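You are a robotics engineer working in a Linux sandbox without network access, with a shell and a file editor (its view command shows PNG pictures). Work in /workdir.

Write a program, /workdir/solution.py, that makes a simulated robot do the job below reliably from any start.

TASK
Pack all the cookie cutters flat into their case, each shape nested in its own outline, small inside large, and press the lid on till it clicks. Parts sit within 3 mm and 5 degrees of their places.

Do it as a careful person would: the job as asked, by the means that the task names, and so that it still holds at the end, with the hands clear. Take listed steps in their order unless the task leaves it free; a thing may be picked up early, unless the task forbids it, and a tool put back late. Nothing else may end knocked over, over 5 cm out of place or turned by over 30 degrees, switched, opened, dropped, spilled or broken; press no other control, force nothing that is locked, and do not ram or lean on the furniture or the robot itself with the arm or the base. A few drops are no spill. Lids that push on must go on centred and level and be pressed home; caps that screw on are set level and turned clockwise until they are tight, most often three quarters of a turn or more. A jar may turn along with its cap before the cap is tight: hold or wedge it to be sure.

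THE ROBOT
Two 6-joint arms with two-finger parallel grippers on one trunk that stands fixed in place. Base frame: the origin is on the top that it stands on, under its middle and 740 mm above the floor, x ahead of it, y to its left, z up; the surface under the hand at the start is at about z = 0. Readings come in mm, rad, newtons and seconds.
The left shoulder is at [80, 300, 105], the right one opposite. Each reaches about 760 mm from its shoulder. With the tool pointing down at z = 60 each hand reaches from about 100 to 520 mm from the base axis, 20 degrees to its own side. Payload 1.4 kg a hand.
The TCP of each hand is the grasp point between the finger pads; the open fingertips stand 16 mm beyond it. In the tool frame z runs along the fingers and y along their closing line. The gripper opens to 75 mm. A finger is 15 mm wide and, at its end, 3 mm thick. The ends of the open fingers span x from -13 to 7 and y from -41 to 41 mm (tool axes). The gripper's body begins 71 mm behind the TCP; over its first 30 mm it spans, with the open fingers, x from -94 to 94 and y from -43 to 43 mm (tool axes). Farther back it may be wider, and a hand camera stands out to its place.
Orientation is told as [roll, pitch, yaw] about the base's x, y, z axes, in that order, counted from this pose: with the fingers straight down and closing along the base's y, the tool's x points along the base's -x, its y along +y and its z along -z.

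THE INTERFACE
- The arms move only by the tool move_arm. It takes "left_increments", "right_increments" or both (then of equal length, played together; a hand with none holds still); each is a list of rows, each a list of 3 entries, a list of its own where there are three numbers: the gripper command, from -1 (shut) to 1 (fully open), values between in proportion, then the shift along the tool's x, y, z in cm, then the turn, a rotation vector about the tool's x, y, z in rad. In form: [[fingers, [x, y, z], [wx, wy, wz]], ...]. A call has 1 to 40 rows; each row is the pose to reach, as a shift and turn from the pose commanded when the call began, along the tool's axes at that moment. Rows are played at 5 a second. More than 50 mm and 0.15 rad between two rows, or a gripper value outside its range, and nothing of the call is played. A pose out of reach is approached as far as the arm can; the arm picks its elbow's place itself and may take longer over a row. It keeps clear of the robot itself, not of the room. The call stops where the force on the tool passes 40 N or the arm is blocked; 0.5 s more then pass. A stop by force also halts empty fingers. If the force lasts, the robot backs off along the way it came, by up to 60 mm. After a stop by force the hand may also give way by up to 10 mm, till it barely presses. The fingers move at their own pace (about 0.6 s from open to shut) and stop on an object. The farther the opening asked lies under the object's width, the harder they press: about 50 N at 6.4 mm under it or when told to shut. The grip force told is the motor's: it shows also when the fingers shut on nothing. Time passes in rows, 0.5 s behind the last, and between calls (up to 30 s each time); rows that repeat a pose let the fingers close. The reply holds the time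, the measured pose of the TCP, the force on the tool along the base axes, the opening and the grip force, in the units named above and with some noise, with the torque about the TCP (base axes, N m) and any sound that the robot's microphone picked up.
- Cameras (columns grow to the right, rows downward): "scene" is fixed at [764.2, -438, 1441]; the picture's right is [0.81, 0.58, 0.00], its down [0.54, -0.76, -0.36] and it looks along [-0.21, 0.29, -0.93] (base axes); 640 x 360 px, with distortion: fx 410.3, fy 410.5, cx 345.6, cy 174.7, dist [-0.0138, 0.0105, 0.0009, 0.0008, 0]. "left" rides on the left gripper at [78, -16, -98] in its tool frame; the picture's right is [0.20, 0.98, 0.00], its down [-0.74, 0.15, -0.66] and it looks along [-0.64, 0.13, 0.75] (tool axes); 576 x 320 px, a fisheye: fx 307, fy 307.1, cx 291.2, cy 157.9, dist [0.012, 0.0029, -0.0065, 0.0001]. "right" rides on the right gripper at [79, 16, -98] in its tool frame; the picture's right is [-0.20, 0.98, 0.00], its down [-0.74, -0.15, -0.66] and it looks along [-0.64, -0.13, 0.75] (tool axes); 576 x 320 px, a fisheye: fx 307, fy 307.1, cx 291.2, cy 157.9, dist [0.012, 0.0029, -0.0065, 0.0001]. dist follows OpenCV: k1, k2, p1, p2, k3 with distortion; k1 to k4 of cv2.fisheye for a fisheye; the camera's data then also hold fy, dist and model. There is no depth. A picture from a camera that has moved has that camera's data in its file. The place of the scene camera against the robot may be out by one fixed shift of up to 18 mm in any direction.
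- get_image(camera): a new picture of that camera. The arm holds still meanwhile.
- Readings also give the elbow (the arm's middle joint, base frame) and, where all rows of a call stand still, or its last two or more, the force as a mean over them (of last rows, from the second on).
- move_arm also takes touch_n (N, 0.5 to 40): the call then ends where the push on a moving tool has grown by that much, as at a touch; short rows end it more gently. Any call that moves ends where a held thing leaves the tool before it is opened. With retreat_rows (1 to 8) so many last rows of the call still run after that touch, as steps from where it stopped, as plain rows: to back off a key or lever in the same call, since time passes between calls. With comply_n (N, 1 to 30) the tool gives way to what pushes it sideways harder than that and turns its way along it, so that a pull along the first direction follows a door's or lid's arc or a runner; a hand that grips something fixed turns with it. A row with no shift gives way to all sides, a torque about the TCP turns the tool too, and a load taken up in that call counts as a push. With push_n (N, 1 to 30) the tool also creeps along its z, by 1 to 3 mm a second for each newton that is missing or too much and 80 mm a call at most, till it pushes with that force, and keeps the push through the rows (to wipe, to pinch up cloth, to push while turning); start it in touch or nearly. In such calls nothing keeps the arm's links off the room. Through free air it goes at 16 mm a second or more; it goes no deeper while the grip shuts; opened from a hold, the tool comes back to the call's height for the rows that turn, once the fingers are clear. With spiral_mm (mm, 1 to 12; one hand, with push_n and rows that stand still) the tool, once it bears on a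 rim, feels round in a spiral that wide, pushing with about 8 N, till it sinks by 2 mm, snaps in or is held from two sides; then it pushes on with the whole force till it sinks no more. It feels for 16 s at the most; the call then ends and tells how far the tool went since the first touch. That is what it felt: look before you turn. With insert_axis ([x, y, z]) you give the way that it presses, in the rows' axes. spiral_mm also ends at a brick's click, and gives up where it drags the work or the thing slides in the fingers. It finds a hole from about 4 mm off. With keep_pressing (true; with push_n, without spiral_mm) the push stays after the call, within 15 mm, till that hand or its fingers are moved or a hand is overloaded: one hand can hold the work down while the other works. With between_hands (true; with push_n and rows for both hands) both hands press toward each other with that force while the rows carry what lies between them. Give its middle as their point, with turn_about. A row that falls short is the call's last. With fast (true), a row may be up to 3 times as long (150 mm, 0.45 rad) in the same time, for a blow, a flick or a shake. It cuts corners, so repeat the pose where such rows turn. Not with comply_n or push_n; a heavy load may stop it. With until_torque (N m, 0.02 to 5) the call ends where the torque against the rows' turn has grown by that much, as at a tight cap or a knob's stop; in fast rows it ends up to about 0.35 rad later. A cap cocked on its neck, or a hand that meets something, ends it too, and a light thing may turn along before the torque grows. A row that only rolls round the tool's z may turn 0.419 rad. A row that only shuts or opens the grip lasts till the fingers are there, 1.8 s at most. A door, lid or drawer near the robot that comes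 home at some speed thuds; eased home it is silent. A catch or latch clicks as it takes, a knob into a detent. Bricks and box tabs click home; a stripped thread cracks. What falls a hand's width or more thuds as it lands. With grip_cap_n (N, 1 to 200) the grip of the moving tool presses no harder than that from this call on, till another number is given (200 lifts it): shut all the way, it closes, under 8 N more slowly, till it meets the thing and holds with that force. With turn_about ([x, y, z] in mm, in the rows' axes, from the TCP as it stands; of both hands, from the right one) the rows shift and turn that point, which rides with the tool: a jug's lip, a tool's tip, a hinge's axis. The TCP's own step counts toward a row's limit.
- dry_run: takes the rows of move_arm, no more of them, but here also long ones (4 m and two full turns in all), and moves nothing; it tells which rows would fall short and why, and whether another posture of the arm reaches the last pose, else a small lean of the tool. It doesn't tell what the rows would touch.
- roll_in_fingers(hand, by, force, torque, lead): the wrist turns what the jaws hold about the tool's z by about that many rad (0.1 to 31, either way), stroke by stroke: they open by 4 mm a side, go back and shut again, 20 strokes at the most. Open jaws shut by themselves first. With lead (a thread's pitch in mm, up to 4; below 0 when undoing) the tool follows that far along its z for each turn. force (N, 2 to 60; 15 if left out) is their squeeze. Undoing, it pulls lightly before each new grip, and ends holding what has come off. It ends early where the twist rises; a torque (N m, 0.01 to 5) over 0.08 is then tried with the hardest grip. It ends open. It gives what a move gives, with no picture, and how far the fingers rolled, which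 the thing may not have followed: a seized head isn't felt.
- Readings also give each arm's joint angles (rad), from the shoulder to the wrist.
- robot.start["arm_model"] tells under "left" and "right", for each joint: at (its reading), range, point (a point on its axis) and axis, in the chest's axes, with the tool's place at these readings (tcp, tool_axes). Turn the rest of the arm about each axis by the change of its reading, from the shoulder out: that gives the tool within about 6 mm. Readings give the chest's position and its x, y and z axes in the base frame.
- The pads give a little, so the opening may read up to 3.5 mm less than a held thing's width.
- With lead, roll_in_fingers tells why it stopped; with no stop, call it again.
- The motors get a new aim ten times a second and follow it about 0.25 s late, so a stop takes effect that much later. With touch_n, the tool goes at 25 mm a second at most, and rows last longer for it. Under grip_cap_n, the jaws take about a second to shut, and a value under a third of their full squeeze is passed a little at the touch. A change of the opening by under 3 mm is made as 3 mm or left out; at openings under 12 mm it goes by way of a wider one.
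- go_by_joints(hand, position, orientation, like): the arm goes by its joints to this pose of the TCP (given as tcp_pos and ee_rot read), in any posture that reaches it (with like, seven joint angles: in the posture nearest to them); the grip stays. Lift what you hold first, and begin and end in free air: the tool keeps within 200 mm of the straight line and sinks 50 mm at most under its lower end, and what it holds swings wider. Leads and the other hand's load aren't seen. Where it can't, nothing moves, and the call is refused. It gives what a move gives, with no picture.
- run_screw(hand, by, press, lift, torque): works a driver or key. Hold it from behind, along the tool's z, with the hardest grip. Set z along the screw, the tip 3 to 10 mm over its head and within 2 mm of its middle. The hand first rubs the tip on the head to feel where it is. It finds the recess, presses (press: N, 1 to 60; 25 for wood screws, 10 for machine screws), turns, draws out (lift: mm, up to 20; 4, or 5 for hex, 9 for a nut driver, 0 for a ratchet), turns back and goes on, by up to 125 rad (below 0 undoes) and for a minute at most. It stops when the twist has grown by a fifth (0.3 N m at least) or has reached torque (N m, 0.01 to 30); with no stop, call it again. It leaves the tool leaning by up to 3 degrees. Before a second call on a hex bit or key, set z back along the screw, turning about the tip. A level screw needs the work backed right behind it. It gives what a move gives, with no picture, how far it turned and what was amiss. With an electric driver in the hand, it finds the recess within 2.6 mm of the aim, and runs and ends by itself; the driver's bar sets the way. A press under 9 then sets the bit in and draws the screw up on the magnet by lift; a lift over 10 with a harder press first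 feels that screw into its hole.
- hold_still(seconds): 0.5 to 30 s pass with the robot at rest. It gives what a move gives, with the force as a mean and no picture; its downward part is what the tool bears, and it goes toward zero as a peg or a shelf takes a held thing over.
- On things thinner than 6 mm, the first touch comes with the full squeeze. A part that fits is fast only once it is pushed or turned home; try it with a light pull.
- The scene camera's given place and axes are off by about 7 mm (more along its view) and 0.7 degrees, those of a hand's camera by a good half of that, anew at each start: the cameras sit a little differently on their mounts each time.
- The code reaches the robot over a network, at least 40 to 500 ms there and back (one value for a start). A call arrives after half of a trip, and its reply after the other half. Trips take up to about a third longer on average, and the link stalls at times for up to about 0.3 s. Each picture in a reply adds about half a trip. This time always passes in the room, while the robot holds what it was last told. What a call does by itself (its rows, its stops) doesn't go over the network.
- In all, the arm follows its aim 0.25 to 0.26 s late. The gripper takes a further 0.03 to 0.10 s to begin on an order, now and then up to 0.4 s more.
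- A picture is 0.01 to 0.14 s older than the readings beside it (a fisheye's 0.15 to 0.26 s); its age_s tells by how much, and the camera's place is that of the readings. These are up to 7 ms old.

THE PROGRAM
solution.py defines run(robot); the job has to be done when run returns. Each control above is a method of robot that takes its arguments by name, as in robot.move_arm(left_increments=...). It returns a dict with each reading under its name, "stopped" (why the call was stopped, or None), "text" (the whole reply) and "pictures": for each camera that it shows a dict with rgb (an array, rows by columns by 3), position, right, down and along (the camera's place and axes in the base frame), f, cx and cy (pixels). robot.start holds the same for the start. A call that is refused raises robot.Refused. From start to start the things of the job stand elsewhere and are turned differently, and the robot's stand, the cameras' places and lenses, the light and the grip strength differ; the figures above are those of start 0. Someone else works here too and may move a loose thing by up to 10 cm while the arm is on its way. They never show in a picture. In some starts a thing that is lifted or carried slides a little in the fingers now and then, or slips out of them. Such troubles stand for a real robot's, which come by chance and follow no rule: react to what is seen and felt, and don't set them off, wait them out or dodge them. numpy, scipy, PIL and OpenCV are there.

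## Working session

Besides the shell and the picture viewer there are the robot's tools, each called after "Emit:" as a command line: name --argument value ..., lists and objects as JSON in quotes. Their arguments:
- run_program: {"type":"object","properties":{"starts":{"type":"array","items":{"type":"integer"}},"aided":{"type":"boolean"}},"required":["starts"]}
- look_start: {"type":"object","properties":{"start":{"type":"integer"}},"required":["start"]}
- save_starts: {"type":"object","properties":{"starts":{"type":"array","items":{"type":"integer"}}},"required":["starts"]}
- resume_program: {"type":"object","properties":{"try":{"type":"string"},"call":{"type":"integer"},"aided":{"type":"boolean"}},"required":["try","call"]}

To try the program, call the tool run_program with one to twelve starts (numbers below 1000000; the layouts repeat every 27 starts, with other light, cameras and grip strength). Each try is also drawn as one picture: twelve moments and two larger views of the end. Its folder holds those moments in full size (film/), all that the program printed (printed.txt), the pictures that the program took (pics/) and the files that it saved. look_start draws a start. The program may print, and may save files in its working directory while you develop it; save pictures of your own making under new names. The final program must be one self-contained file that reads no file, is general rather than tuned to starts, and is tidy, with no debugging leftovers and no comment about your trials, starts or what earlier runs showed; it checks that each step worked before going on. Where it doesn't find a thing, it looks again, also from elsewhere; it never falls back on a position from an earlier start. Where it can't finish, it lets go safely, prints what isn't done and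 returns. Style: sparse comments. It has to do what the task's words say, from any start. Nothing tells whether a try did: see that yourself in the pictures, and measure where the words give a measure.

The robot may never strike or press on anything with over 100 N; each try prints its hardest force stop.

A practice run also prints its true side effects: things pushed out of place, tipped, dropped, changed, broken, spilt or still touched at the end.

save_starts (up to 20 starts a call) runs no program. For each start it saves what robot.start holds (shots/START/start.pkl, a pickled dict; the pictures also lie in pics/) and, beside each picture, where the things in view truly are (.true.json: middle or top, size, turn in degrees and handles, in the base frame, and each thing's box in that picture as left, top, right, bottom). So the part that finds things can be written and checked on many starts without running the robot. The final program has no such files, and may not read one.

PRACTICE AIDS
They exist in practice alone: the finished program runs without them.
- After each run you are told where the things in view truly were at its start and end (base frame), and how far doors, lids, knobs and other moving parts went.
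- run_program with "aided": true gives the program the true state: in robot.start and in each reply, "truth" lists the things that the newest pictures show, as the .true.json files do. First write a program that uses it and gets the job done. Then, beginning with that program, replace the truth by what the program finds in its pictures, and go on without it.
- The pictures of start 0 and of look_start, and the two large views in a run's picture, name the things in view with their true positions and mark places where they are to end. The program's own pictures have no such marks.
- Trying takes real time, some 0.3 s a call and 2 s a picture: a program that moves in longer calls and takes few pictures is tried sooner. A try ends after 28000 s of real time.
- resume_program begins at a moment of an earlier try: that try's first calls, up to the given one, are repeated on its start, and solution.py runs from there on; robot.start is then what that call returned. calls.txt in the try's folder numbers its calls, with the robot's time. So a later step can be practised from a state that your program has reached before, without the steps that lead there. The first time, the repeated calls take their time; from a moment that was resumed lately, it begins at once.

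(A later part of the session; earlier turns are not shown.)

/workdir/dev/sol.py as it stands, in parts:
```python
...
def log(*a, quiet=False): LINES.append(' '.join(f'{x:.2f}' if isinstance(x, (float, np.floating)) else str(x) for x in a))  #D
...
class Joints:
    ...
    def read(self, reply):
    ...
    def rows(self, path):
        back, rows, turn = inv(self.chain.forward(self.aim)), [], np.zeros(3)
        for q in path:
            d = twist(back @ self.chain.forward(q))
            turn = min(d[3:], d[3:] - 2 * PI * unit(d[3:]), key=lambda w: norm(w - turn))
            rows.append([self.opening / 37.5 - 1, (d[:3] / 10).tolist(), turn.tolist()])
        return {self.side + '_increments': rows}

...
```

```bash
cd /workdir && grep -n "TROUBLE\|STOP\|PHANTOM" runs/042_start105/log.txt | cut -c1-220 | head -60; cat dev/t93.py
```

```text
1147:TROUBLE the tiny round cutter is not on its seat
1368:TROUBLE the medium heart cutter does not show in its pocket
1381:TROUBLE the medium heart cutter does not show in its pocket
1425:TROUBLE the medium heart cutter does not show in its pocket
1447:PHANTOM medium yellow cutter [ 215.9 -297.9]
1465:PHANTOM medium yellow cutter [-312.  123.]
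1785:TROUBLE a medium cutter was not found
1829:TROUBLE there is no clear way to the medium heart cutter
1851:PHANTOM medium yellow cutter [ 208.8 -292.7]
1869:PHANTOM medium yellow cutter [-312.  123.]
1957:STOP : [49.0, -196.9, 355.8] right joints allow a turn about the tool's z of: [0.698, 0.0] chest position: [0.1, -0.0, 104.8] chest axes: [[1.0, 0.0, 0.0], [0.0, 1.0, 0.0], [0.0, 0.0, 1.0]] stops so far: 2 stopped i
1959:TROUBLE the arm was stopped
2103:TROUBLE the arm could not be folded
2132:TROUBLE the arm could not be folded
2161:TROUBLE the arm could not be folded
2189:TROUBLE the arm could not be folded
2217:TROUBLE the arm could not be folded
2245:TROUBLE the arm could not be folded
2273:TROUBLE the arm could not be folded
2301:TROUBLE the arm could not be folded
2329:TROUBLE the arm could not be folded
import re,glob,sys,numpy as np
np.set_printoptions(precision=1,suppress=True,linewidth=200)
def nums(s): return [float(x) for x in re.findall(r'-?\d+\.?\d*',s)]
for run in sys.argv[1:]:
    L=open(f'/workdir/runs/{run}/log.txt').read().split('\n'); name=''; nud=[]
    for l in L:
        if l.startswith('take'): name=' '.join(l.split()[1:3])
        if l.startswith('line up'): nud=[]; lu=nums(l)
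        if l.startswith('nudge'): nud.append(nums(l))
        if l.startswith('passed'):
            p=nums(l)
            if nud and abs(nud[0][3])>.5:
                print(run[4:],name,'rim',p[0],'from',np.array(lu[2:4]),'to',np.array(p[1:4]),'|',' '.join(f'{n[1]:.0f}>{n[7]:.0f},{n[3]:.0f}>{n[9]:.0f}({n[15]:.0f})' for n in nud))
```

```bash
cd /workdir && sed -n 1940,2110p runs/042_start105/log.txt | grep -v "^tip\|^follow" | cut -c1-330 | head -90; python3 dev/t93.py 042_start105 | head -40
```

```text
spot 1 [102. 318.] 0.00 None 0 0
#1222 scene
survey 0 0he 0 [15.1  0.7]
dry right hand would fall short: row 4, 5, 6, 7, 8, 9, 10, 11, 12 (row 4: the arm would meet the robot's body; short by 10.0 mm and 0.052 rad; another posture of the arm reaches the last pose)
dry right hand would fall short: row 4, 5, 6, 7, 8, 9, 10, 11, 12 (row 4: the arm would meet the robot's body; short by 12.0 mm and 0.035 rad; another posture of the arm reaches the last pose)
dry right hand would fall short: row 6, 7, 8, 9, 10, 11, 12, 13, 14 (row 6: the arm would meet the robot's body; short by 11.0 mm and 0.07 rad; another posture of the arm reaches the last pose)
dry right hand would fall short: row 21, 22, 23, 24, 25, 26, 27, 28, 29, 30, 31 (row 21: the arm would meet the robot's body; short by 21.0 mm and 0.192 rad; another posture of the arm reaches the last po
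dry right hand would fall short: row 22, 23, 24, 25, 26, 27, 28, 29, 30, 31 (row 22: the arm would meet the robot's body; short by 18.0 mm and 0.14 rad; another posture of the arm reaches the last pose)
#1233 right
spot 1 [-72. 318.] 0.00 None 0 0
#1234 scene
survey 0 0he 0 [15.1  0.7]
dry right hand would fall short: row 21, 22 (row 21: the arm would meet the robot's body; short by 12.0 mm and 0.105 rad; no clear posture reaches the last pose from here; it does with the tool turned by 
STOP : [49.0, -196.9, 355.8] right joints allow a turn about the tool's z of: [0.698, 0.0] chest position: [0.1, -0.0, 104.8] chest axes: [[1.0, 0.0, 0.0], [0.0, 1.0, 0.0], [0.0, 0.0, 1.0]] stops so far: 2 stopped in row 2 (left hand): the arm was blocked (arm near the other arm); the commanded pose is now the measured one
TROUBLE the arm was stopped
#1239 scene
survey 0 0he 0 [15.1  0.7]
dry right hand would fall short: row 1, 2, 3, 4, 5, 6 (row 1: the arm would meet the robot's body; short by 34.0 mm and 0.105 rad; another posture of the arm reaches the last pose)
dry right hand would fall short: row 1, 2, 3, 4, 5, 6, 7, 8, 9 (row 1: the arm would meet the robot's body; short by 32.0 mm and 0.105 rad; another posture of the arm reaches the last pose)
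dry right hand would fall short: row 1, 2, 3, 4, 5, 6 (row 1: the arm would meet the robot's body; short by 27.0 mm and 0.105 rad; another posture of the arm reaches the last pose)
dry right hand would fall short: row 1, 2, 3, 4, 5, 6, 7, 8 (row 1: the arm would meet the robot's body; short by 37.0 mm and 0.105 rad; another posture of the arm reaches the last pose)
dry right hand would fall short: row 1, 2, 3, 4, 5, 6, 7 (row 1: the arm would meet the robot's body; short by 36.0 mm and 0.087 rad; another posture of the arm reaches the last pose)
dry right hand would fall short: row 1, 2, 3, 4 (row 1: the arm would meet the robot's body; short by 47.0 mm and 0.209 rad; another posture of the arm reaches the last pose)
dry right hand would fall short: row 1, 2, 3, 4, 5, 6, 7, 8 (row 1: the arm would meet the robot's body; short by 34.0 mm and 0.105 rad; another posture of the arm reaches the last pose)
dry right hand would fall short: row 1, 2, 3, 4, 5, 6, 7, 8, 9 (row 1: the arm would meet the robot's body; short by 31.0 mm and 0.105 rad; another posture of the arm reaches the last pose)
dry right hand would fall short: row 1, 2, 3, 4, 5, 6 (row 1: the arm would meet the robot's body; short by 37.0 mm and 0.087 rad; another posture of the arm reaches the last pose)
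dry right hand would fall short: row 1, 2, 3, 4, 5, 6 (row 1: the arm would meet the robot's body; short by 37.0 mm and 0.105 rad; another posture of the arm reaches the last pose)
dry right hand would fall short: row 1, 2, 3, 4, 5, 6 (row 1: the arm would meet the robot's body; short by 26.0 mm and 0.105 rad; another posture of the arm reaches the last pose)
dry right hand would fall short: row 1, 2, 3, 4, 5, 6, 7 (row 1: the arm would meet the robot's body; short by 37.0 mm and 0.105 rad; another posture of the arm reaches the last pose)
dry right hand would fall short: row 1, 2, 3, 4, 5, 6, 7, 8, 9 (row 1: the arm would meet the robot's body; short by 32.0 mm and 0.105 rad; another posture of the arm reaches the last pose)
dry right hand would fall short: row 1, 2, 3, 4, 5, 6, 7 (row 1: the arm would meet the robot's body; short by 28.0 mm and 0.105 rad; another posture of the arm reaches the last pose)
dry right hand would fall short: row 1, 2, 3, 4 (row 1: the arm would meet the robot's body; short by 25.0 mm and 0.105 rad; another posture of the arm reaches the last pose)
dry right hand would fall short: row 1, 2, 3, 4, 5, 6, 7, 8 (row 1: the arm would meet the robot's body; short by 37.0 mm and 0.105 rad; another posture of the arm reaches the last pose)
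dry right hand would fall short: row 1, 2, 3, 4, 5 (row 1: the arm would meet the robot's body; short by 27.0 mm and 0.105 rad; another posture of the arm reaches the last pose)
no viewpoint [ 277.1 -296.7   11. ]
#1257 right
spot 1 [ 277.1 -296.7] 0.00 None 0 0
spot 1 [ 277.1 -296.7] 13.00 None 0 0
#1258 scene
survey 0 0he 0 [15.1  0.7]
no viewpoint [ -72. -204.   11.]
#1259 right
spot 1 [ -72. -204.] 0.00 None 0 0
spot 1 [ -72. -204.] 13.00 None 0 0
#1260 scene
survey 0 0he 0 [15.1  0.7]
no viewpoint [-72. -30.  11.]
#1261 right
spot 1 [-72. -30.] 0.00 None 0 0
spot 1 [-72. -30.] 13.00 None 0 0
#1262 scene
survey 0 0he 0 [15.1  0.7]
#1266 right
spot 1 [-72. 144.] 0.00 None 0 0
#1267 scene
survey 0 0he 0 [15.1  0.7]
#1271 right
spot 1 [-72. 318.] 0.00 None 0 0
#1272 scene
survey 0 0he 0 [15.1  0.7]
#1277 right
spot 1 [ 276. -378.] 0.00 None 0 0
spot 1 [ 276. -378.] 13.00 None 0 0
#1278 scene
survey 0 0he 0 [15.1  0.7]
#1282 right
spot 1 [ 276. -204.] 0.00 None 0 0
spot 1 [ 276. -204.] 13.00 None 0 0
#1283 scene
survey 0 0he 0 [15.1  0.7]
#1287 right
spot 1 [102. 318.] 0.00 None 0 0
#1288 scene
survey 0 0he 0 [15.1  0.7]
#1293 right
spot 1 [-246.  -30.] 0.00 None 0 0
spot 1 [-246.  -30.] 13.00 None 0 0
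#1294 scene
survey 0 0he 0 [15.1  0.7]
#1298 right
spot 1 [-246. -204.] 0.00 None 0 0
spot 1 [-246. -204.] 13.00 None 0 0
#1299 scene
survey 0 0he 0 [15.1  0.7]
#1303 right
spot 1 [-246.  144.] 0.00 None 0 0
#1304 scene
survey 0 0he 0 [15.1  0.7]
no viewpoint [ 102. -378.   11.]
#1305 right
start105 small star rim 2.5 from [-0.1  0.3] to [1.5 2.5 4.5] | 19>18,-7>-14(18)
start105 small star rim 2.5 from [0.1 0.1] to [0.7 0.9 0.7] | 19>18,-7>-12(13) 14>13,-5>-4(7)
start105 small square rim 2.5 from [-0.4 -0.4] to [-0.8 -0.2  1.8] | 18>13,-6>-7(4) 18>16,-6>-2(3) 6>-0,-2>1(3) 6>2,-2>0(3)
start105 small heart rim 2.5 from [ 0.6 -0.2] to [-0.2 -1.4  1.7] | 31>26,-11>-13(10) 31>30,-11>-12(8) 12>5,-4>-1(8)
start105 medium star rim 22.0 from [ 0.2 -0.4] to [ 0.4 -0.  18.5] | 19>23,-6>-9(11) 19>17,-6>-3(6)
start105 medium star rim 2.5 from [0.1 0.1] to [1.1 1.6 6.6] | 18>15,-6>-12(19)
start105 medium star rim 2.5 from [0.3 0.2] to [ 0.2 -0.   1.5] | 18>20,-6>-5(14) 18>17,-6>-4(16)
start105 medium heart rim 22.0 from [-0.2 -0.3] to [-1.3 -1.1 18.4] | 31>35,-9>-7(10) 31>33,-9>-12(12) 11>4,-3>-2(12)
start105 medium heart rim 2.5 from [ 0.2 -0.1] to [-1.7 -1.7  5.8] | 30>34,-10>-19(31)
start105 medium heart rim 2.5 from [-0.2 -0. ] to [-2.1 -1.1  4.3] | 30>33,-11>-17(19)
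start105 medium heart rim 2.5 from [-0.1 -0. ] to [-2.7 -0.8  2. ] | 30>32,-11>-12(13) 30>21,-11>-13(12)
start105 medium square rim 22.0 from [-0.3  0.1] to [-0.7 -1.  18.2] | 20>20,-6>-6(13) 20>12,-6>-4(12) 20>16,-6>-7(12)
start105 medium square rim 2.5 from [ 0.1 -0. ] to [-0.6 -1.   2.4] | 20>22,-7>-8(14) 20>19,-7>-8(12) 9>-0,-3>-0(12) 9>0,-3>0(12) 9>0,-3>0(12)
start105 medium square rim 2.5 from [-0.1 -0.5] to [-0.3 -1.   2.3] | 20>21,-7>-7(11) 20>15,-7>-5(10) 9>-0,-3>0(10) 9>1,-3>0(10) 8>-0,-3>-0(10)
start105 medium square rim 2.5 from [-0.   0.1] to [-0.2 -0.1  2.3] | 20>18,-7>-6(10) 20>18,-7>-7(11) 8>0,-3>-0(11) 8>0,-3>0(11) 8>0,-3>-0(11)
start105 large square rim 22.0 from [0.1 0.3] to [ 1.1 -0.4 19. ] | 18>12,-5>-7(11) 18>26,-5>-5(9) 12>9,-3>-5(9)
start105 large square rim 5.0 from [0.1 0. ] to [ 0.4 -0.1  2.5] | 18>14,-6>-10(12) 18>19,-6>-4(7) 18>12,-6>-2(7) 8>3,-3>4(7) 9>1,-3>1(7)
start105 large heart rim 22.0 from [-0. -0.] to [-3.7 -4.  19.1] | 31>30,-9>-4(4) 31>28,-9>-12(9) 29>21,-8>-18(9)
```

```bash
cd /workdir && cat > dev/t102.py <<'E'
import re,glob,sys,numpy as np
np.set_printoptions(precision=1,suppress=True,linewidth=200)
def nums(s): return [float(x) for x in re.findall(r'-?\d+\.?\d*',s)]
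for run in sys.argv[1:]:
    L=open(f'/workdir/runs/{run}/log.txt').read().split('\n')
    A=np.array([nums(l) for l in L if l.startswith('nudge') and len(nums(l))==18])
    for sign in (-1,):
        B=A[A[:,3]*sign>0]
        print(run,sign,len(B))
        print(' '.join(f'[{n[1]:.0f}|{n[2]:.0f}|{n[3]:.0f}>{n[9]:.0f} s{n[15]:.0f}={n[15]+(n[3]-n[9])*sign/.45:.0f}]' for n in B))
E
python3 dev/t102.py 042_start105
```

```text
042_start105 -1 132
[14|0|-7>-10 s11=5] [23|0|-7>-4 s7=14] [0|0|-4>-0 s11=18] [0|0|-2>-0 s16=20] [19|0|-7>-14 s18=2] [0|0|-4>-4 s12=13] [19|0|-7>-12 s13=0] [14|0|-5>-4 s7=10] [0|0|-3>-6 s7=-0] [0|0|-2>-0 s2=5] [0|0|-1>-1 s4=4] [18|0|-6>-7 s4=2] [18|0|-6>-2 s3=14] [6|0|-2>1 s3=10] [6|0|-2>0 s3=9] [24|0|-6>-5 s3=6] [0|0|-2>-0 s5=10] [0|0|-2>-0 s8=12] [31|0|-11>-13 s10=5] [31|0|-11>-12 s8=5] [12|0|-4>-1 s8=14] [12|0|-8>-8 s8=9] [9|0|-3>0 s8=15] [0|0|-3>2 s12=23] [0|0|-3>-5 s17=15] [20|0|-17>-23 s16=2] [0|0|-3>0 s10=16] [0|0|-3>-2 s13=15] [0|0|-1>0 s15=18] [9|0|-4>-11 s16=-0] [20|0|-22>-21 s10=13] [10|0|-6>-6 s12=10] [19|0|-6>-9 s11=2] [19|0|-6>-3 s6=12] [25|0|-4>-2 s6=9] [18|0|-7>-3 s8=15] [0|0|-3>0 s12=19] [0|0|-2>-0 s16=20] [18|0|-6>-12 s19=7] [0|0|-3>-2 s13=15] [18|0|-6>-5 s14=17] [18|0|-6>-4 s16=21] [0|0|-4>-4 s16=16] [26|0|-3>-8 s16=4] [31|0|-9>-7 s10=14] [31|0|-9>-12 s12=6] [11|0|-3>-2 s12=15] [-28|29|-12>-11 s12=14] [-10|22|-9>-7 s13=18] [0|18|-22>-15 s16=32] [0|18|-14>-0 s21=52] [0|17|-15>2 s26=64] [13|0|-10>1 s31=55] [10|0|-7>-11 s36=28] [30|0|-10>-19 s31=13] [0|0|-2>-9 s25=11] [30|0|-11>-17 s19=5] [30|0|-11>-12 s13=11] [30|0|-11>-13 s12=7] [5|0|-4>-3 s12=14] [0|0|-2>-1 s13=13] [20|0|-6>-6 s13=11] [20|0|-6>-4 s12=16] [20|0|-6>-7 s12=10] [22|0|-4>-1 s12=19] [12|0|-7>-11 s16=7] [0|0|-1>-0 s10=13] [0|0|-1>0 s12=16] [20|0|-7>-8 s14=11] [20|0|-7>-8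 s12=9] [9|0|-3>-0 s12=19] [9|0|-3>0 s12=20] [9|0|-3>0 s12=19] [0|0|-2>-5 s12=5] [0|0|-2>0 s8=12] [0|0|-2>-0 s10=14] [0|0|-1>0 s12=15] [0|0|-2>-4 s14=11] [0|0|-3>-4 s12=10] [20|0|-7>-7 s11=10] [20|0|-7>-5 s10=14] [9|0|-3>0 s10=17] [9|0|-3>0 s10=18] [8|0|-3>-0 s10=16] [20|0|-7>-6 s10=11] [20|0|-7>-7 s11=11] [8|0|-3>-0 s11=17] [8|0|-3>0 s11=17] [8|0|-3>-0 s11=17] [18|0|-5>-7 s11=8] [18|0|-5>-5 s9=9] [12|0|-3>-5 s9=6] [25|0|-2>0 s9=15] [7|0|-6>-6 s12=11] [18|0|-6>-10 s12=3] [18|0|-6>-4 s7=11] [18|0|-6>-2 s7=17] [8|0|-3>4 s7=21] [9|0|-3>1 s7=16] [22|0|-16>-15 s7=9] [5|0|-5>-0 s8=19] [0|0|-6>-1 s13=24] [0|0|-4>-0 s18=27] [0|0|-7>-2 s23=34] [0|0|-9>-5 s28=36] [4|0|-10>-5 s33=44] [5|0|-9>0 s38=58] [0|0|-7>-1 s43=57] [0|0|-8>-1 s48=64] [0|0|-7>-1 s53=65] [0|0|-5>-0 s58=69] [0|0|-4>-1 s60=68] [0|0|-4>-2 s60=66] [0|0|-4>-2 s60=65] [5|0|-7>-17 s60=38] [0|0|-10>-17 s54=39] [-6|0|-10>-19 s48=28] [12|0|-5>-14 s42=21] [0|0|-5>-16 s36=12] [10|0|-5>-3 s30=34] [10|0|-4>-16 s33=6] [0|0|-9>-15 s27=15] [0|0|-9>-5 s21=31] [0|0|-9>-6 s26=31] [0|14|-12>-13 s29=25] [24|0|-4>-11 s26=10] [0|0|-14>-19 s20=10] [0|0|-12>-17 s14=2] [0|0|-4>-8 s8=2] [31|0|-9>-4 s4=15] [31|0|-9>-12 s9=3] [29|0|-8>-18 s9=-12]
```

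```bash
cd /workdir && cat > dev/t103.py <<'E'
import re,glob,sys,numpy as np
np.set_printoptions(precision=1,suppress=True,linewidth=200)
G=np.array([.6, .8, 1.1, .45, .4, .6]); NOM=np.array([[5, 22, 14, 10, 13, 15], [5, 29, 21, 11, 13, 15]],float)
def nums(s): return [float(x) for x in re.findall(r'-?\d+\.?\d*',s)]
D=[]
for f in sorted(glob.glob('/workdir/runs/04[0-2]_*/log.txt')):
    L=open(f).read().split('\n'); rows=[]; ep=0
    for l in L:
        if l.startswith('follow'): ep+=1
        if l.startswith('nudge') and len(nums(l))==18: rows.append(nums(l)+[ep])
    if len(rows)>50: D.append((f.split('/')[-2],np.array(rows)))
if __name__=='__main__':
  for name,A in D:
    out=[]
    for j in range(6):
        for sign in (1,-1):
            B=A[(A[:,j]*sign>2)&(A[:,6+j]*sign>1)]
            e=B[:,12+j]+(B[:,j]-B[:,6+j])*sign/G[j]
            out.append(f'{np.median(e):3.0f}' if len(e)>4 else '  -')
        out.append('|')
    print(f'{name:14}',' '.join(out),' max',A[:,12:18].max(0).round())
E
python3 dev/t103.py
```

```text
041_start36      -  -0 |  24  30 |  13  27 |  14  16 |  13  14 |  17  19 |  max [ 5. 53. 34. 55. 48. 26.]
041_start40      -   - |  23  31 |  15  31 |  14   9 |  20  17 |  14  17 |  max [ 9. 60. 54. 60. 60. 20.]
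041_start43      -   - |  23  28 |  17  28 |  15  11 |  12  12 |  14  14 |  max [ 5. 60. 32. 26. 16. 18.]
041_start45      -   - |  25  30 |   -  16 |   3  14 |  15  15 |  20  21 |  max [ 5. 44. 28. 59. 26. 26.]
041_start46      -   - |  22  31 |  21  19 |  11  12 |  16  17 |  20  19 |  max [ 5. 43. 38. 26. 24. 25.]
041_start47      -   6 |  23  30 |  11  32 |  13   9 |  16  15 |  15  16 |  max [ 7. 49. 36. 51. 23. 19.]
041_start50      -   - |  22  28 |  16  31 |  10  10 |  10  12 |  21  19 |  max [ 5. 38. 42. 30. 27. 25.]
041_start52      -   - |  24  31 |  20  25 |  14   9 |  10  13 |  21  21 |  max [ 0. 38. 29. 29. 21. 26.]
041_start59      -   4 |  22  30 |   -  23 |   9  11 |  11  13 |  15  16 |  max [ 6. 31. 33. 19. 20. 22.]
041_start60      -   - |  24  28 |   9  30 |  17   9 |  15  14 |  19  19 |  max [12. 52. 36. 57. 22. 28.]
041_start69      8   8 |  26  25 |  41  30 |  14  17 |  18  23 |  17  17 |  max [20. 60. 53. 60. 60. 41.]
041_start75      -   - |  25  31 |  13   - |  17  12 |  11  17 |  15  15 |  max [11. 44. 34. 24. 27. 21.]
042_start102     -   - |  26  26 |  17  28 |  20  11 |  12  15 |  17  15 |  max [13. 40. 34. 32. 24. 22.]
042_start105     -   - |  21  24 |  32  32 |  13  11 |   9  13 |  18  17 |  max [ 5. 53. 44. 60. 38. 27.]
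042_start108     -   - |  22  25 |   -   - |  13  15 |  16  14 |  19  18 |  max [ 8. 53. 38. 60. 58. 25.]
042_start110     -   - |  23  28 |   -  24 |   9  11 |  14  14 |  14  13 |  max [ 9. 34. 26. 28. 20. 18.]
042_start111     -   - |  23  29 |   -   - |  16  14 |  15  16 |  19  18 |  max [ 0. 32. 21. 23. 21. 23.]
042_start116     -   - |  22  30 |  18   - |  13  14 |  16  19 |  14  14 |  max [ 5. 33. 21. 25. 27. 19.]
042_start119     -   - |  25  31 |   -  30 |  15  12 |  13  15 |  20  20 |  max [ 8. 59. 34. 43. 20. 25.]
042_start120     -   - |  23  29 |   -  30 |  10   7 |  11  11 |  18  19 |  max [ 5. 33. 32. 19. 25. 24.]
042_start125     -   - |  23  31 |  19   - |  13  10 |  16  14 |  14  14 |  max [ 5. 46. 23. 25. 38. 18.]
042_start134     -   - |  23  28 |  15   - |  12  15 |  14  15 |  20  19 |  max [ 5. 60. 25. 36. 35. 24.]
042_start60     17  16 |  23  23 |  15  30 |  10   7 |  17  18 |  19  20 |  max [21. 39. 41. 60. 45. 56.]
042_start69      -  13 |  24  30 |  26   - |  14  11 |  17  14 |  15  18 |  max [16. 42. 32. 31. 26. 23.]
```

```bash
cd /workdir && cat > dev/t104.py <<'E'
import re,glob,sys,numpy as np
np.set_printoptions(precision=0,suppress=True,linewidth=200)
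def nums(s): return [float(x) for x in re.findall(r'-?\d+\.?\d*',s)]
for run in sys.argv[1:]:
    L=open(f'/workdir/runs/{run}/log.txt').read().split('\n'); name=''; nud=[]
    for l in L:
        if l.startswith('take'): name=' '.join(l.split()[1:3])
        if l.startswith('line up'): nud=[]; lu=nums(l)
        if l.startswith('nudge'): nud.append(nums(l))
        if l.startswith('passed'):
            p=nums(l)
            if p[0]>20 and (p[3]>19 or np.hypot(p[1],p[2])>1.6):
                print(run[4:],name,'rise',lu[1],'to',p[1:6],'|',' '.join(f'{n[1]:.0f}>{np.array(n[6:12])}' for n in nud))
E
python3 dev/t104.py $(cd runs; ls -d 042_*)
```

```text
start102 large square rise 6.1 to [0.7, -3.1, 20.7, 2.0, 4.4] | 11>[-1. 16.  0. -3.  2. -2.] 11>[-2.  2.  0. -2.  2.  0.] 9>[-0.  2. -0. -4.  5. -0.]
start102 large square rise 8.02 to [-1.4, 0.9, 18.3, 10.8, 9.2] | 11>[-2. 16.  0.  0.  0. -0.] 11>[ 1.  8.  1. -1.  0.  0.] 8>[0. 2. 0. 0. 0. 0.] 5>[ 1.  2.  0. -0.  0. -0.]
start105 medium heart rise 6.38 to [-1.3, -1.1, 18.4, 24.7, -22.9] | 31>[-3. 35. -1. -7.  0. -0.] 31>[  0.  33.  -0. -12.  -1.  -0.] 11>[ 2.  4. -0. -2. -0.  0.]
start105 large heart rise 7.27 to [-3.7, -4.0, 19.1, 5.2, -24.8] | 31>[ 2. 30. -1. -4.  1. -1.] 31>[  1.  28.  -1. -12.  -4.   0.] 29>[ -3.  21.  -3. -18.  -6.  -2.]
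start108 large square rise 4.88 to [-1.6, -1.6, 9.0, -37.1, 75.2] | 11>[ 0. 34. -1.  2. -0. -0.] -11>[ -0. -15.   0.  -0.   0.   0.] 4>[ 0. 23. -1.  2. -0. -0.] -18>[  0. -25.   1.  -2.  -0.   0.] 6>[-1. 29. -0.  0.  0. -0.]
start110 medium square rise 7.08 to [-1.4, -1.2, 16.1, -23.4, 20.3] | 11>[-0.  6. -1.  2. -0.  0.] 11>[-1. 15. -0.  0.  0. -0.] 8>[ 1. 12.  1.  1.  0.  0.] -4>[-1.  0. -1.  1. -1.  0.] -4>[-0. -0. -0.  0.  1. -0.]
start110 medium heart rise 7.22 to [0.4, -0.4, 20.0, -18.7, 22.9] | 9>[-0. 10. -1.  1. -0. -0.] 9>[0. 5. 0. 0. 0. 0.] 9>[-0.  4.  0. -0.  0.  0.] 6>[ 0. -0.  1. -1. -0.  0.] 6>[ 0.  1. -2.  1. -0. -1.]
start110 medium round rise 5.59 to [-0.4, -0.5, 19.4, -35.8, 16.2] | 13>[-2. 11. -1. -0. -0.  0.] 13>[ 0. 12. -0.  1. -0. -1.] 6>[ 2.  3. -0.  0. -0.  0.]
start110 large round rise 6.21 to [-0.3, -0.5, 19.2, -3.6, 11.8] | 13>[-0. 11. -1.  1.  0. -0.] 13>[ 0. 11.  2. -2. -0.  0.] 8>[-0.  3. -1.  2.  0. -0.] 6>[ 0.  0. -0.  1.  0.  0.] 7>[ 0. -0.  0.  0. -0.  0.]
start111 large star rise 6.92 to [0.7, -0.8, 19.2, -18.1, -6.8] | 10>[ 1. 14.  0.  0.  1.  0.] 10>[-0.  8.  0.  0. -1. -0.] 4>[-0.  9. -1.  1.  0.  0.] -5>[-0. -8.  1. -2. -0. -0.]
start111 large round rise 4.78 to [1.4, -1.4, 15.3, 3.0, 11.3] | 13>[-0. 12.  0.  1.  0. -0.] 13>[ 1. 18.  0.  1. -0.  0.]
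start119 large heart rise 5.93 to [-1.1, -1.3, 21.8, -6.8, 0.7] | 9>[ 0.  5. -1.  1. -0. -0.] 9>[ 0.  2. 10. -2.  0. -0.]
start119 large heart rise 5.05 to [0.2, 1.0, 24.1, -4.7, 0.6] | 9>[ 0.  9. -7.  3.  0. -0.]
start119 large heart rise 5.88 to [-0.7, -0.1, 22.1, -16.7, 10.1] | 9>[-0.  7.  6. -4.  0.  0.]
start119 large heart rise 6.94 to [-0.7, -1.1, 21.4, -13.7, -1.6] | 9>[ 0.  0.  0. -0. -0.  0.] 9>[ 0.  6. -0.  0.  0. -0.] 9>[-0.  6.  0. -0.  0. -0.] 9>[ 0.  1.  5. -0.  0.  1.]
start134 large heart rise 6.86 to [0.4, 0.4, 26.3, 3.4, -2.8] | 10>[ 0.  2.  7. -2.  2.  0.]
start60 medium star rise 4.87 to [-0.3, 1.5, 20.5, -11.2, 9.0] | 9>[-1. 16. -7.  2. -0. -2.]
start60 large heart rise 5.96 to [-2.1, -0.9, 22.0, 21.3, -6.8] | 8>[ 0.  0. 15. -2. -0.  0.]
start60 large heart rise 3.71 to [1.5, 0.7, 21.9, 3.5, 7.1] | 8>[-1.  9. -5. -2.  1.  0.]
start60 large heart rise 5.33 to [2.2, -0.1, 21.0, 0.1, -7.4] | 8>[ 1.  6. -0. -0. -0.  0.] 8>[  1.   0.  10. -15.   4.   0.]
start69 medium square rise 6.82 to [0.7, 1.8, 17.6, 42.3, -6.9] | 24>[ 2. 25.  2. -4. -1. -0.] 24>[-2. 28.  1. -4. -1. -2.]
start69 medium star rise 6.28 to [1.4, -1.9, 16.9, -31.1, -20.6] | 24>[ 2. 25.  2. -6.  2.  2.] 24>[ 1. 26.  2. -2.  1.  1.]
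start69 large heart rise 7.6 to [0.2, -0.3, 19.9, 17.0, -41.0] | 41>[  0.  43.   3. -12.   2.   2.] 41>[ 5. 36. -6. -5.  0.  3.] 41>[  2.  40. -11. -13.  -5.   2.]
```

```bash
cd /workdir && grep -n "TROUBLE\|STOP\|PHANTOM\|^pick\|^take\|^aside\|^spot" runs/042_start102/log.txt | sed -n '/large/,$p' | cut -c1-200 | head -90
```

```text
754:pick large heart cutter [ 415.3 -524.4   -0.4] cost 2.71 q [-526.6  509.1 1561.4  773.6  173.9  532.5] tilt 0.30 67.76
767:take large heart cutter 51.76 51.00 [-0.7 -1.6 -1.2]
830:spot 0 [288. 219.] 0.00 star 0.98 162
831:pick large star cutter [284.2 212.8   0.9] cost 51.96 q [1028.6  767.1 1281.6  429.9 -519.  -620.9] tilt 0.79 69.71
847:take large star cutter 53.71 56.20 [-0.2  0.2 -0.3]
852:aside [198.6  53.5] 1 0.00 0.00
861:pick large star cutter [199.   52.4   0. ] cost 0.90 q [1131.3  581.7 1443.4 1072.7   11.7  518.6] tilt 0.00 69.71
878:take large star cutter 53.71 54.20 [ 0.1 -0.1  0. ]
994:spot 0 [ 618. -402.] 0.00 square 0.99 192
995:pick large square cutter [ 618.2 -395.    -0.1] cost 5.74 q [-149.8 1089.6  573.1 1035.8  124.7  250.4] tilt 0.42 67.00
1012:TROUBLE the fingers did not get down beside the large square cutter
1016:pick large square cutter [ 619.5 -393.9   -0.3] cost 8.08 q [-146.4 1101.6  550.2 1044.3  133.1  253.8] tilt 0.42 67.00
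1033:TROUBLE the fingers did not get down beside the large square cutter
1037:pick large square cutter [ 619.6 -393.3   -0.3] cost 10.10 q [-144.9 1102.1  548.6 1044.7  135.2  253.3] tilt 0.42 67.00
1054:TROUBLE the fingers did not get down beside the large square cutter
1059:pick large square cutter [ 620.  -393.1    0. ] cost 12.25 q [-144.3 1107.2  537.1 1051.6  136.3  252.9] tilt 0.42 67.00
1076:TROUBLE the fingers did not get down beside the large square cutter
1081:pick large square cutter [ 621.4 -393.3    1.5] cost 14.96 q [-144.3 1126.3  487.7 1077.4  136.8  251.9] tilt 0.42 67.00
1101:TROUBLE the fingers did not get down beside the large square cutter
1106:pick large square cutter [ 618.6 -392.6   -1.1] cost 15.75 q [-143.7 1087.5  578.5 1028.9  138.3  254.6] tilt 0.42 67.00
1123:take large square cutter 51.00 50.40 [-0.4  1.5  1.6]
1230:spot 0 [ 702. -489.] 0.00 round 0.97 141
1231:pick large round cutter [ 702.1 -477.3    0.1] cost 54.72 q [-265.4 1188.   543.5  577.7   16.6   -6.9] tilt 0.79 75.00
1247:take large round cutter 60.40 59.20 [ 0.5 -0.1  0.5]
1251:aside [ 393.5 -481.9] 1 0.00 0.00
1260:pick large round cutter [ 394.  -483.2    0. ] cost 0.90 q [-446.7  609.5 1414.1 1083.7   33.  -445.3] tilt 0.00 75.00
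1274:take large round cutter 60.40 59.00 [-1.   0.7 -0.8]
1476:TROUBLE the large round cutter is not on its seat
1479:pick large round cutter [ 363.8 -195.     8. ] cost 1.11 q [ 306.7  396.8 1702.6 1012.6   17.8  220.1] tilt 0.00 75.00
1493:take large round cutter 60.40 58.80 [ 0.  -1.  -1.1]
1503:TROUBLE the medium round cutter does not show in its pocket
1517:TROUBLE the medium round cutter does not show in its pocket
1527:aside [296.7  -3.1] 1 0.00 0.00
1562:TROUBLE the medium round cutter does not show in its pocket
1570:spot 1 [ 366.2 -195.5] 0.00 None 0 0
1571:spot 1 [ 366.2 -195.5] 13.00 None 0 0
1576:spot 1 [ 366.2 -195.5] 0.00 None 0 0
1577:spot 1 [ 366.2 -195.5] 13.00 None 0 0
1582:spot 1 [ 366.2 -195.5] 0.00 None 0 0
1583:spot 1 [ 366.2 -195.5] 13.00 None 0 0
1584:PHANTOM medium yellow cutter [ 366.2 -195.5]
1591:spot 1 [294.   0.] 0.00 round 0.73 99
1592:pick medium round cutter [294.1  -4.   -0. ] cost 1.79 q [ 842.9  588.9 1445.2 1073.1   15.7  566.5] tilt 0.00 69.34
1605:take medium round cutter 53.34 59.20 [ 1.1 -1.2 -1.8]
1606:TROUBLE the fingers missed the medium round cutter
1610:pick medium round cutter [294.1  -4.6   0.1] cost 1.81 q [ 895.   614.7 1402.1 1089.6    9.7   53.9] tilt 0.00 69.34
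1623:take medium round cutter 53.34 59.20 [ 1.2 -0.5 -0.2]
1624:TROUBLE the fingers missed the medium round cutter
1628:pick medium round cutter [294.   -4.4   0.3] cost 2.55 q [ 947.5  596.9 1427.8 1081.6    7.7 -426.8] tilt 0.00 69.34
1641:take medium round cutter 53.34 58.80 [-0.1 -0.  -1.2]
1642:TROUBLE the fingers missed the medium round cutter
1647:pick medium round cutter [294.8  -5.2   0.2] cost 2.30 q [ 983.6  547.7 1505.1 1053.8    7.1 -872.9] tilt 0.00 69.34
1661:take medium round cutter 53.34 59.20 [-0.2 -0.5  0.1]
1662:TROUBLE the fingers missed the medium round cutter
1667:pick medium round cutter [293.6  -4.4   0.1] cost 2.70 q [ 769.   655.4 1367.  1187.4 -102.   818.1] tilt 0.15 69.34
1681:take medium round cutter 53.34 59.20 [0.8 1.2 0.4]
1682:TROUBLE the fingers missed the medium round cutter
1687:pick medium round cutter [293.4  -4.9  -0.2] cost 3.47 q [ 908.   331.1 1822.9  661.3   83.5  248.7] tilt 0.30 69.34
1701:take medium round cutter 53.34 59.00 [0.5 0.9 0.7]
1702:TROUBLE the fingers missed the medium round cutter
1707:pick medium round cutter [293.7  -5.2   0.1] cost 3.78 q [ 896.7  611.9 1404.2 1088.5    6.8   15. ] tilt 0.00 69.34
1720:take medium round cutter 53.34 59.20 [ 1.  -0.2 -2.4]
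1721:TROUBLE the fingers missed the medium round cutter
1726:pick medium round cutter [293.3  -5.1   0.3] cost 4.41 q [ 850.1  592.6 1434.3 1078.8    6.4  448.2] tilt 0.00 69.34
1740:take medium round cutter 53.34 59.20 [-0.2 -1.5 -0.5]
1741:TROUBLE the fingers missed the medium round cutter
1746:pick medium round cutter [293.1  -4.5   0.1] cost 4.27 q [ 926.8  371.9 1754.7  793.1  244.2  909.5] tilt 0.30 69.34
1753:TROUBLE the medium round cutter is not where it was
1762:spot 1 [294.  -3.] 0.00 round 0.77 106
1763:pick medium round cutter [294.7  -4.8   0. ] cost 2.69 q [ 721.   370.6 1807.9  888.4 -139.1 1843.8] tilt 0.15 69.34
1776:take medium round cutter 53.34 58.80 [ 1.2  0.9 -1.5]
1777:TROUBLE the fingers missed the medium round cutter
```

```bash
cd /workdir && sed -n 994,1034p runs/042_start102/log.txt | grep -v "^tip" | cut -c1-220; echo ...; sed -n 1493,1600p runs/042_start102/log.txt | grep "survey\|aside\|TROUBLE\|^held\|nest\|CHECK" | cut -c1-200
```

```text
spot 0 [ 618. -402.] 0.00 square 0.99 192
pick large square cutter [ 618.2 -395.    -0.1] cost 5.74 q [-149.8 1089.6  573.1 1035.8  124.7  250.4] tilt 0.42 67.00
follow [  1.1   5.4  12.2 -24.1  -0.8  -5.9] [-1  1 -1 -1  1  1]
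#581 right
again 0.98 166 [ 0.5 -1.8  1.  -7.5 11.2 -3. ]
follow [ -0.8  -1.3  12.8 -20.5  -0.8   2.2] [ 0  1 -1 -1  1  1]
#583 right
again 0.86 143 [ 0.3  0.2 -0.8  0.3  9.7 -0.4]
at grasp [ 0.2 -2.7 -1.1 -8.7 -6.5 -2. ]
nudge [ 0.   0.   0.   6.1 -2.8 -5.6] [-0.1  3.8  7.1  6.5 -1.8 -2.5] [ 0.   0.   0.  15.  13.7 13.7]
nudge [  0.  -10.5   0.    0.    0.    0. ] [  0.1 -23.   37.5 -11.2   1.8   0.5] [ 0.  28.3  0.   0.   0.   0. ]
nudge [  0.   -6.3   0.  -13.2  -2.8   0. ] [ -1.6 -18.6  36.  -35.3  -5.4  -0.3] [ 0.  22.3  0.  17.6 15.1  0. ]
nudge [ 0.  -5.5  0.  -3.2  0.  -7.1] [-0.7  0.   9.3 -6.7  0.5 -8.8] [ 0.  16.3  0.  11.6  0.  16.8]
at grasp [-0.6  1.9 -5.7 -2.4 -5.  10.1]
TROUBLE the fingers did not get down beside the large square cutter
follow [  0.   -9.4  14.  -14.4  -0.3   0.2] [ 0 -1  0  1  0  0]
#590 scene
survey 0 0sq [-10.7  16.4]
pick large square cutter [ 619.5 -393.9   -0.3] cost 8.08 q [-146.4 1101.6  550.2 1044.3  133.1  253.8] tilt 0.42 67.00
follow [ -0.7   9.2  -4.2 -22.2  -1.5  -0.6] [ 1  1 -1 -1  1  1]
#594 right
again 0.99 166 [ 0.7 -0.5  0.9 -3.4  3.6  1.9]
follow [ -2.  -12.4  22.6 -20.9  -1.3  -0.1] [ 0  1 -1 -1  1  0]
#596 right
again 0.89 150 [-0.3  0.4 -0.8 -1.1  7.2 -1. ]
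at grasp [-0.1 -2.3  1.8 -9.9 -5.3 -0.5]
nudge [ 0.   0.   0.  11.1 -3.9  0. ] [  0.5  -9.1  43.6 -18.6  -1.2  -0.1] [ 0.   0.   0.  14.6 11.2  0. ]
nudge [  0.  -10.1   0.   -3.   -2.1   0. ] [ -2.5 -29.6  25.8 -14.5  -2.   -1.2] [ 0.  20.4  0.   7.  15.3  0. ]
nudge [ 0.   6.5  0.  -5.9  0.   0. ] [-0.8  9.3 14.9 -8.6  1.8 -0.3] [ 0.  39.7  0.   1.   0.   0. ]
nudge [  0.  -10.    0.   -7.8  -3.1   0. ] [ 0.5 -6.6 11.8 -7.5 -4.2  0.1] [ 0.  14.4  0.   0.  15.5  0. ]
at grasp [-0.7  3.2 -5.6  1.9 -6.8  2.8]
TROUBLE the fingers did not get down beside the large square cutter
follow [ 0.  -2.1  6.9 -8.7 -0.9  0.1] [ 0 -1  0  1  0  0]
...
held 0.69 102 [  0.    0.2   1.3   6.5 -23.4 -55.9]
held 0.82 121 [ 0.  -0.1  0.  -4.2  4.5 -7.3]
  nest 1 True 0.45 0.09 21 [  1.9   7.8   0.   -0.3  -0.4 104.4]
TROUBLE the medium round cutter does not show in its pocket
held 0.80 118 [ -0.    0.    0.1   1.4   0.6 -11.9]
survey  [-10.6  16.4]
  nest 1 True 0.16 0.08 10 [ -1.1  -1.1  -0.1   0.8   0.5 131.6]
TROUBLE the medium round cutter does not show in its pocket
survey  [-10.6  16.4]
aside [296.7  -3.1] 1 0.00 0.00
held 0.86 128 [  0.2  -0.   -0.5  -6.1 -10.5 -11.2]
CHECK medium round cutter 0.12 0.16 [-2.2 -1.1] [  -1.7   -3.     2.2 -209.5   60.6]
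CHECK medium round cutter 0.10 0.23 [-2.2 -1.3] [  -3.1   -4.     1.3 -275.9  126.6]
CHECK medium round cutter 0.12 0.20 [-2.  -0.5] [ -0.2  -0.7  -3.7 -89.3 -25.4]
CHECK medium round cutter 0.04 0.22 [-1.  -0.5] [   1.2    0.7   -2.3 -244.9 -106.7]
TROUBLE the medium round cutter does not show in its pocket
survey 0ro 1 1 [-10.6  16.4]
survey 0ro 1 [-10.6  16.4]
```

```bash
cd /workdir && cat dev/freeze.py dev/thaw.py; ls dev/*.py | tr '\n' ' '; cat dev/m5.py dev/m6.py; cat dev/rp.py
```

```text
"""freeze.py RUN N: program state after call N -> dev/frozen.py (for resume_program with dev/thaw.py)"""
from rp import *
import base64,zlib,os
run,n=sys.argv[1],int(sys.argv[2]); m,job,views=state(run,n); sys.modules['m']=m
job.robot=None
for a in (job.arm,job.idle): a.robot=None; a.reply={k:v for k,v in a.reply.items() if k!='pictures'}
job.table.top=None
os.makedirs('frozen',exist_ok=True)
open(f'frozen/{run}_{n}.py','w').write('FROZEN=%r\n'%base64.b64encode(zlib.compress(pickle.dumps(job))))
print(m.LINES[-3:])
LIMIT=1600
def thaw(robot):
    import base64,zlib,io
    class U(pickle.Unpickler):
        def find_class(s,mod,name): return globals()[name] if mod=='m' else super().find_class(mod,name)
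    job=U(io.BytesIO(zlib.decompress(base64.b64decode(FROZEN)))).load(); job.robot=job.arm.robot=job.idle.robot=robot
    return job
def truth(job,*names): return {t['name']:np.r_[t['centre'],t['yaw'],t['tilt']] for t in job.arm.reply.get('truth',[]) if any(n in t['name'] for n in names)}
dev/aim.py dev/bundle.py dev/cal_case.py dev/cal_cut.py dev/calls.py dev/dump_held.py dev/e1.py dev/e10.py dev/e2.py dev/e3.py dev/e4.py dev/e5.py dev/e6.py dev/e7.py dev/e8.py dev/e9.py dev/ed.py dev/evalset.py dev/fit0.py dev/fit1.py dev/freeze.py dev/harness.py dev/jolt.py dev/lay.py dev/ld.py dev/lib0.py dev/m1.py dev/m2.py dev/m3.py dev/m4.py dev/m5.py dev/m6.py dev/mkset.py dev/mont.py dev/ov.py dev/p20.py dev/p21.py dev/p8.py dev/p9.py dev/pics.py dev/probe_base.py dev/replay.py dev/rp.py dev/score.py dev/seq.py dev/series.py dev/shorts.py dev/showlog.py dev/sol.py dev/stops.py dev/t10.py dev/t100.py dev/t101.py dev/t102.py dev/t103.py dev/t104.py dev/t11.py dev/t12.py dev/t13.py dev/t14.py dev/t15.py dev/t16.py dev/t17.py dev/t18.py dev/t19.py dev/t2.py dev/t20.py dev/t21.py dev/t22.py dev/t23.py dev/t24.py dev/t25.py dev/t26.py dev/t27.py dev/t28.py dev/t29.py dev/t3.py dev/t30.py dev/t31.py dev/t32.py dev/t33.py dev/t4.py dev/t40.py dev/t41.py dev/t42.py dev/t43.py dev/t44.py dev/t45.py dev/t5.py dev/t50.py dev/t51.py dev/t52.py dev/t53.py dev/t54.py dev/t55.py dev/t56.py dev/t57.py dev/t58.py dev/t59.py dev/t6.py dev/t60.py dev/t61.py dev/t62.py dev/t63.py dev/t7.py dev/t70.py dev/t8.py dev/t80.py dev/t81.py dev/t82.py dev/t83.py dev/t84.py dev/t9.py dev/t90.py dev/t91.py dev/t92.py dev/t93.py dev/t94.py dev/t95.py dev/t96.py dev/t97.py dev/t98.py dev/t99.py dev/t_kin.py dev/t_plan.py dev/t_top.py dev/t_vis.py dev/thaw.py dev/tilts.py dev/tip.py dev/tl.py dev/tr.py dev/tv.py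 dev/vis0.py dev/vw.py dev/x.py LIMIT=520
def truth_of(P,c):
    T=[t for t in P.arm.reply.get('truth',[]) if t['name']==str(c)]
    return (*T[0]['centre'],round(T[0]['tilt'])) if T else None
def rake(arm,tip,foot,length,show):
    joints=np.eye(6)[[1,3]]
    for k in range(3):
        miss=arm.miss(tip,foot)[:3]
        if miss[0]<-length+1.5: break
        J=np.array([arm.miss(tip,foot,arm.q+1e-5*e)[:3]-miss for e in joints]).T/1e-5
        step=np.linalg.solve(J[[0,2]],[max(-length-miss[0],-7),0])@joints
        if k==0:
            order=arm.motor+joints[1]*.045+arm.friction(arm.drag,-joints[0],arm.q)*.5
            arm.play([order])
        order=order+step
        arm.play(arm.spaced([arm.aim,order],5,False)+[order])
        show('rake')
def variant(P,c,grip,v,show):
    arm,wrist=P.arm,np.eye(6)[3]
    tip,foot=grip.open@grip.foot,c.place@grip.foot
    contact=grip.opening-3.5-6*(grip.open@DOWN)[2,2]
    arm.play([arm.aim+wrist*(arm.motor[3]+.045-arm.aim[3])])
    if v!='A':
        arm.grip(contact-(v=='D')); show('contact')
        rake(arm,tip,foot,14 if v=='D' else 10,show)
    if v=='C': arm.play([arm.motor]); show('relaxed')
    arm.grip(0,grip_cap_n=18.); show('shut')
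VARIANTS='ABCD'
def dev_main(robot):
    P=Closer(robot); P.prepare(); seed=int(abs(robot.start['right_tcp_pos'][2])*10); out=[]; used={}
    for k in range(12):
        if len(LOG)>LIMIT-70: break
        v=VARIANTS[(seed+k)%len(VARIANTS)]
        try:
            cs=[c for c in P.table.loose if 560<P.plan.polar(c.place[:2,3])[1]<770 and used.get(c.level,0)<5 and not getattr(c,'bad',0) and not P.nearer_to_idle(c)]
            if not cs: break
            spot=max(cs,key=lambda c:P.plan.polar(c.place[:2,3])[1]); used[spot.level]=used.get(spot.level,0)+1
            c=P.find_cutter(spot)
            if c is None: continue
            def grips():
                P.plan.shunned=[]
                return [g for g in far_pinches(P.plan,c) if g.foot is not None]
            grip=P.reach(c,grips,P.see_again)
            if grip is None: c.bad=1; continue
            arm=P.arm
            def show(s): log(' ',v,s,arm.miss(grip.open@grip.foot,c.place@grip.foot)[:3],arm.width,truth_of(P,c),arm.reply[arm.side+'_force'])
            show('start'); t0=truth_of(P,c)
            variant(P,c,grip,v,show)
            bite=None; t1=truth_of(P,c)
            if arm.width>.6:
                P.held,P.sight=c,inv(arm.mount())@grip.shut
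                try:
                    P.see_held(P.look(),known=False); bite=round(16-apply(P.grasp,apply(grip.foot,(1,0,HEIGHT-grip.foot[2,3])))[2],1)
                except Trouble: bite='?'
                P.held=None
            log('RESULT',v,str(c),round(tilt_of(grip.open@DOWN),2),arm.width,bite,t0,t1); out.append(f'{v}{bite}')
            arm.grip(10); arm.grip(25); P.move([P.plan.lifted(arm.q,r) for r in (10,25)],step=8); P.climb(); show('end')
            c.shape=None; P.survey()
        except Trouble as e:
            log('TROUBLE',e); P.held=None; P.recover()
    print(*out)
def far_pinches(plan,c):
    rate=plan.rate
    plan.rate=lambda T,*a,**k: rate(T,*a,**k) if tilt_of(T@DOWN)>.93 else np.inf
    try: return plan.pinches(c)
    finally: del plan.rate
import re
LIMIT=5000
def dev_main(robot):
    job=Closer(robot); job.survey(robot.start['pictures']['scene'])
    for arm in (job.arm,job.idle): job.fold(arm,210 if arm.side=='right' else 175)
    arm,idle=job.idle,job.arm; arm.anchor(); arm.state[:9]=0
    plan=Planner(arm,idle,job.table); rng=np.random.default_rng(int(abs(robot.start['left_tcp_pos'][2])*1000)); out=[]
    base=arm.chain.base[:2]
    def clear(q):
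        X,w=plan.points(arm.chain.forward(q),75); return plan.clear_of_robot(q,X,w)
    while len(out)<500:
        kind=len(out)%4
        c=[np.array([0,0.]),base,np.array([60,300.])+rng.normal(size=2)*30,np.array([190,300.])+rng.normal(size=2)*30][kind]
        a=rng.uniform(*[(-2,1.4),(-1.5,1.7),(-2,0),(-2,0)][kind]); z=rng.choice([14,14,30,50,80,110,150]); tilt=rng.choice([0,0,0,-.3,-.15,.15,.3,.5]); roll=rng.uniform(-1.9,1.9); lean=rng.choice([0,0,.3,-.3])
        Q=[]
        for d in np.arange(300,20,-3):
            xy=c+d*unit_at(a); sw=np.arctan2(*(xy-base)[::-1])
            q=arm.chain.inverse(hand_pose(*xy,z,sw+lean,tilt,roll))
            if arm.chain.margin(q)<.01:
                if Q: break
                continue
            Q.append(q)
        if len(Q)<10: continue
        C=np.array([clear(q) for q in Q[::3]]).repeat(3)[:len(Q)]
        k=np.argmax(C<45)
        if C[k]>=45 or C[k]<15: continue
        Q=Q[k:k+33]
        q0=arm.aim; mid=arm.chain.inverse(hand_pose(*base+260*unit_at(min(Q[0][0],.8)),130,min(Q[0][0],.8),0,0))
        pre=[q0+(mid-q0)*s for s in (.3,.6,1)]+[mid+(Q[0]-mid)*s for s in (.3,.6,.85)]
        try: text=robot.dry_run(**arm.rows(pre+Q))['text']
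        except robot.Refused as e: continue
        m=re.search(r'short: row ([\d, ]+)\((.*?);',text)
        out.append((kind,np.array(Q),[int(v)-1-len(pre) for v in m.group(1).split(',')] if m else [],m.group(2) if m else ''))
        LOG.clear()
    pickle.dump((idle.q,out),open('bound.pkl','wb'))
import sys,pickle,numpy as np,cv2
from replay import *
def state(run,n,path=None):
    m=module(path or f'/workdir/runs/{run}/solution.py'); R=Replay(run,n); keep=[]
    init=m.Worker.__init__
    def spy(self,robot): keep.append(self); init(self,robot)
    m.Worker.__init__=spy
    look=m.Arm.look; views=[]
    def l(self,**kw):
        v=look(self,**kw); v.cam=self.camera(); v.n=R.k; views.append(v); del views[:-6]; return v
    m.Arm.look=l
    try: m.dev_main(R)
    except R.End: pass
    return m,keep[0],views
def dump(run,n,name,path=None):
    import dill
```

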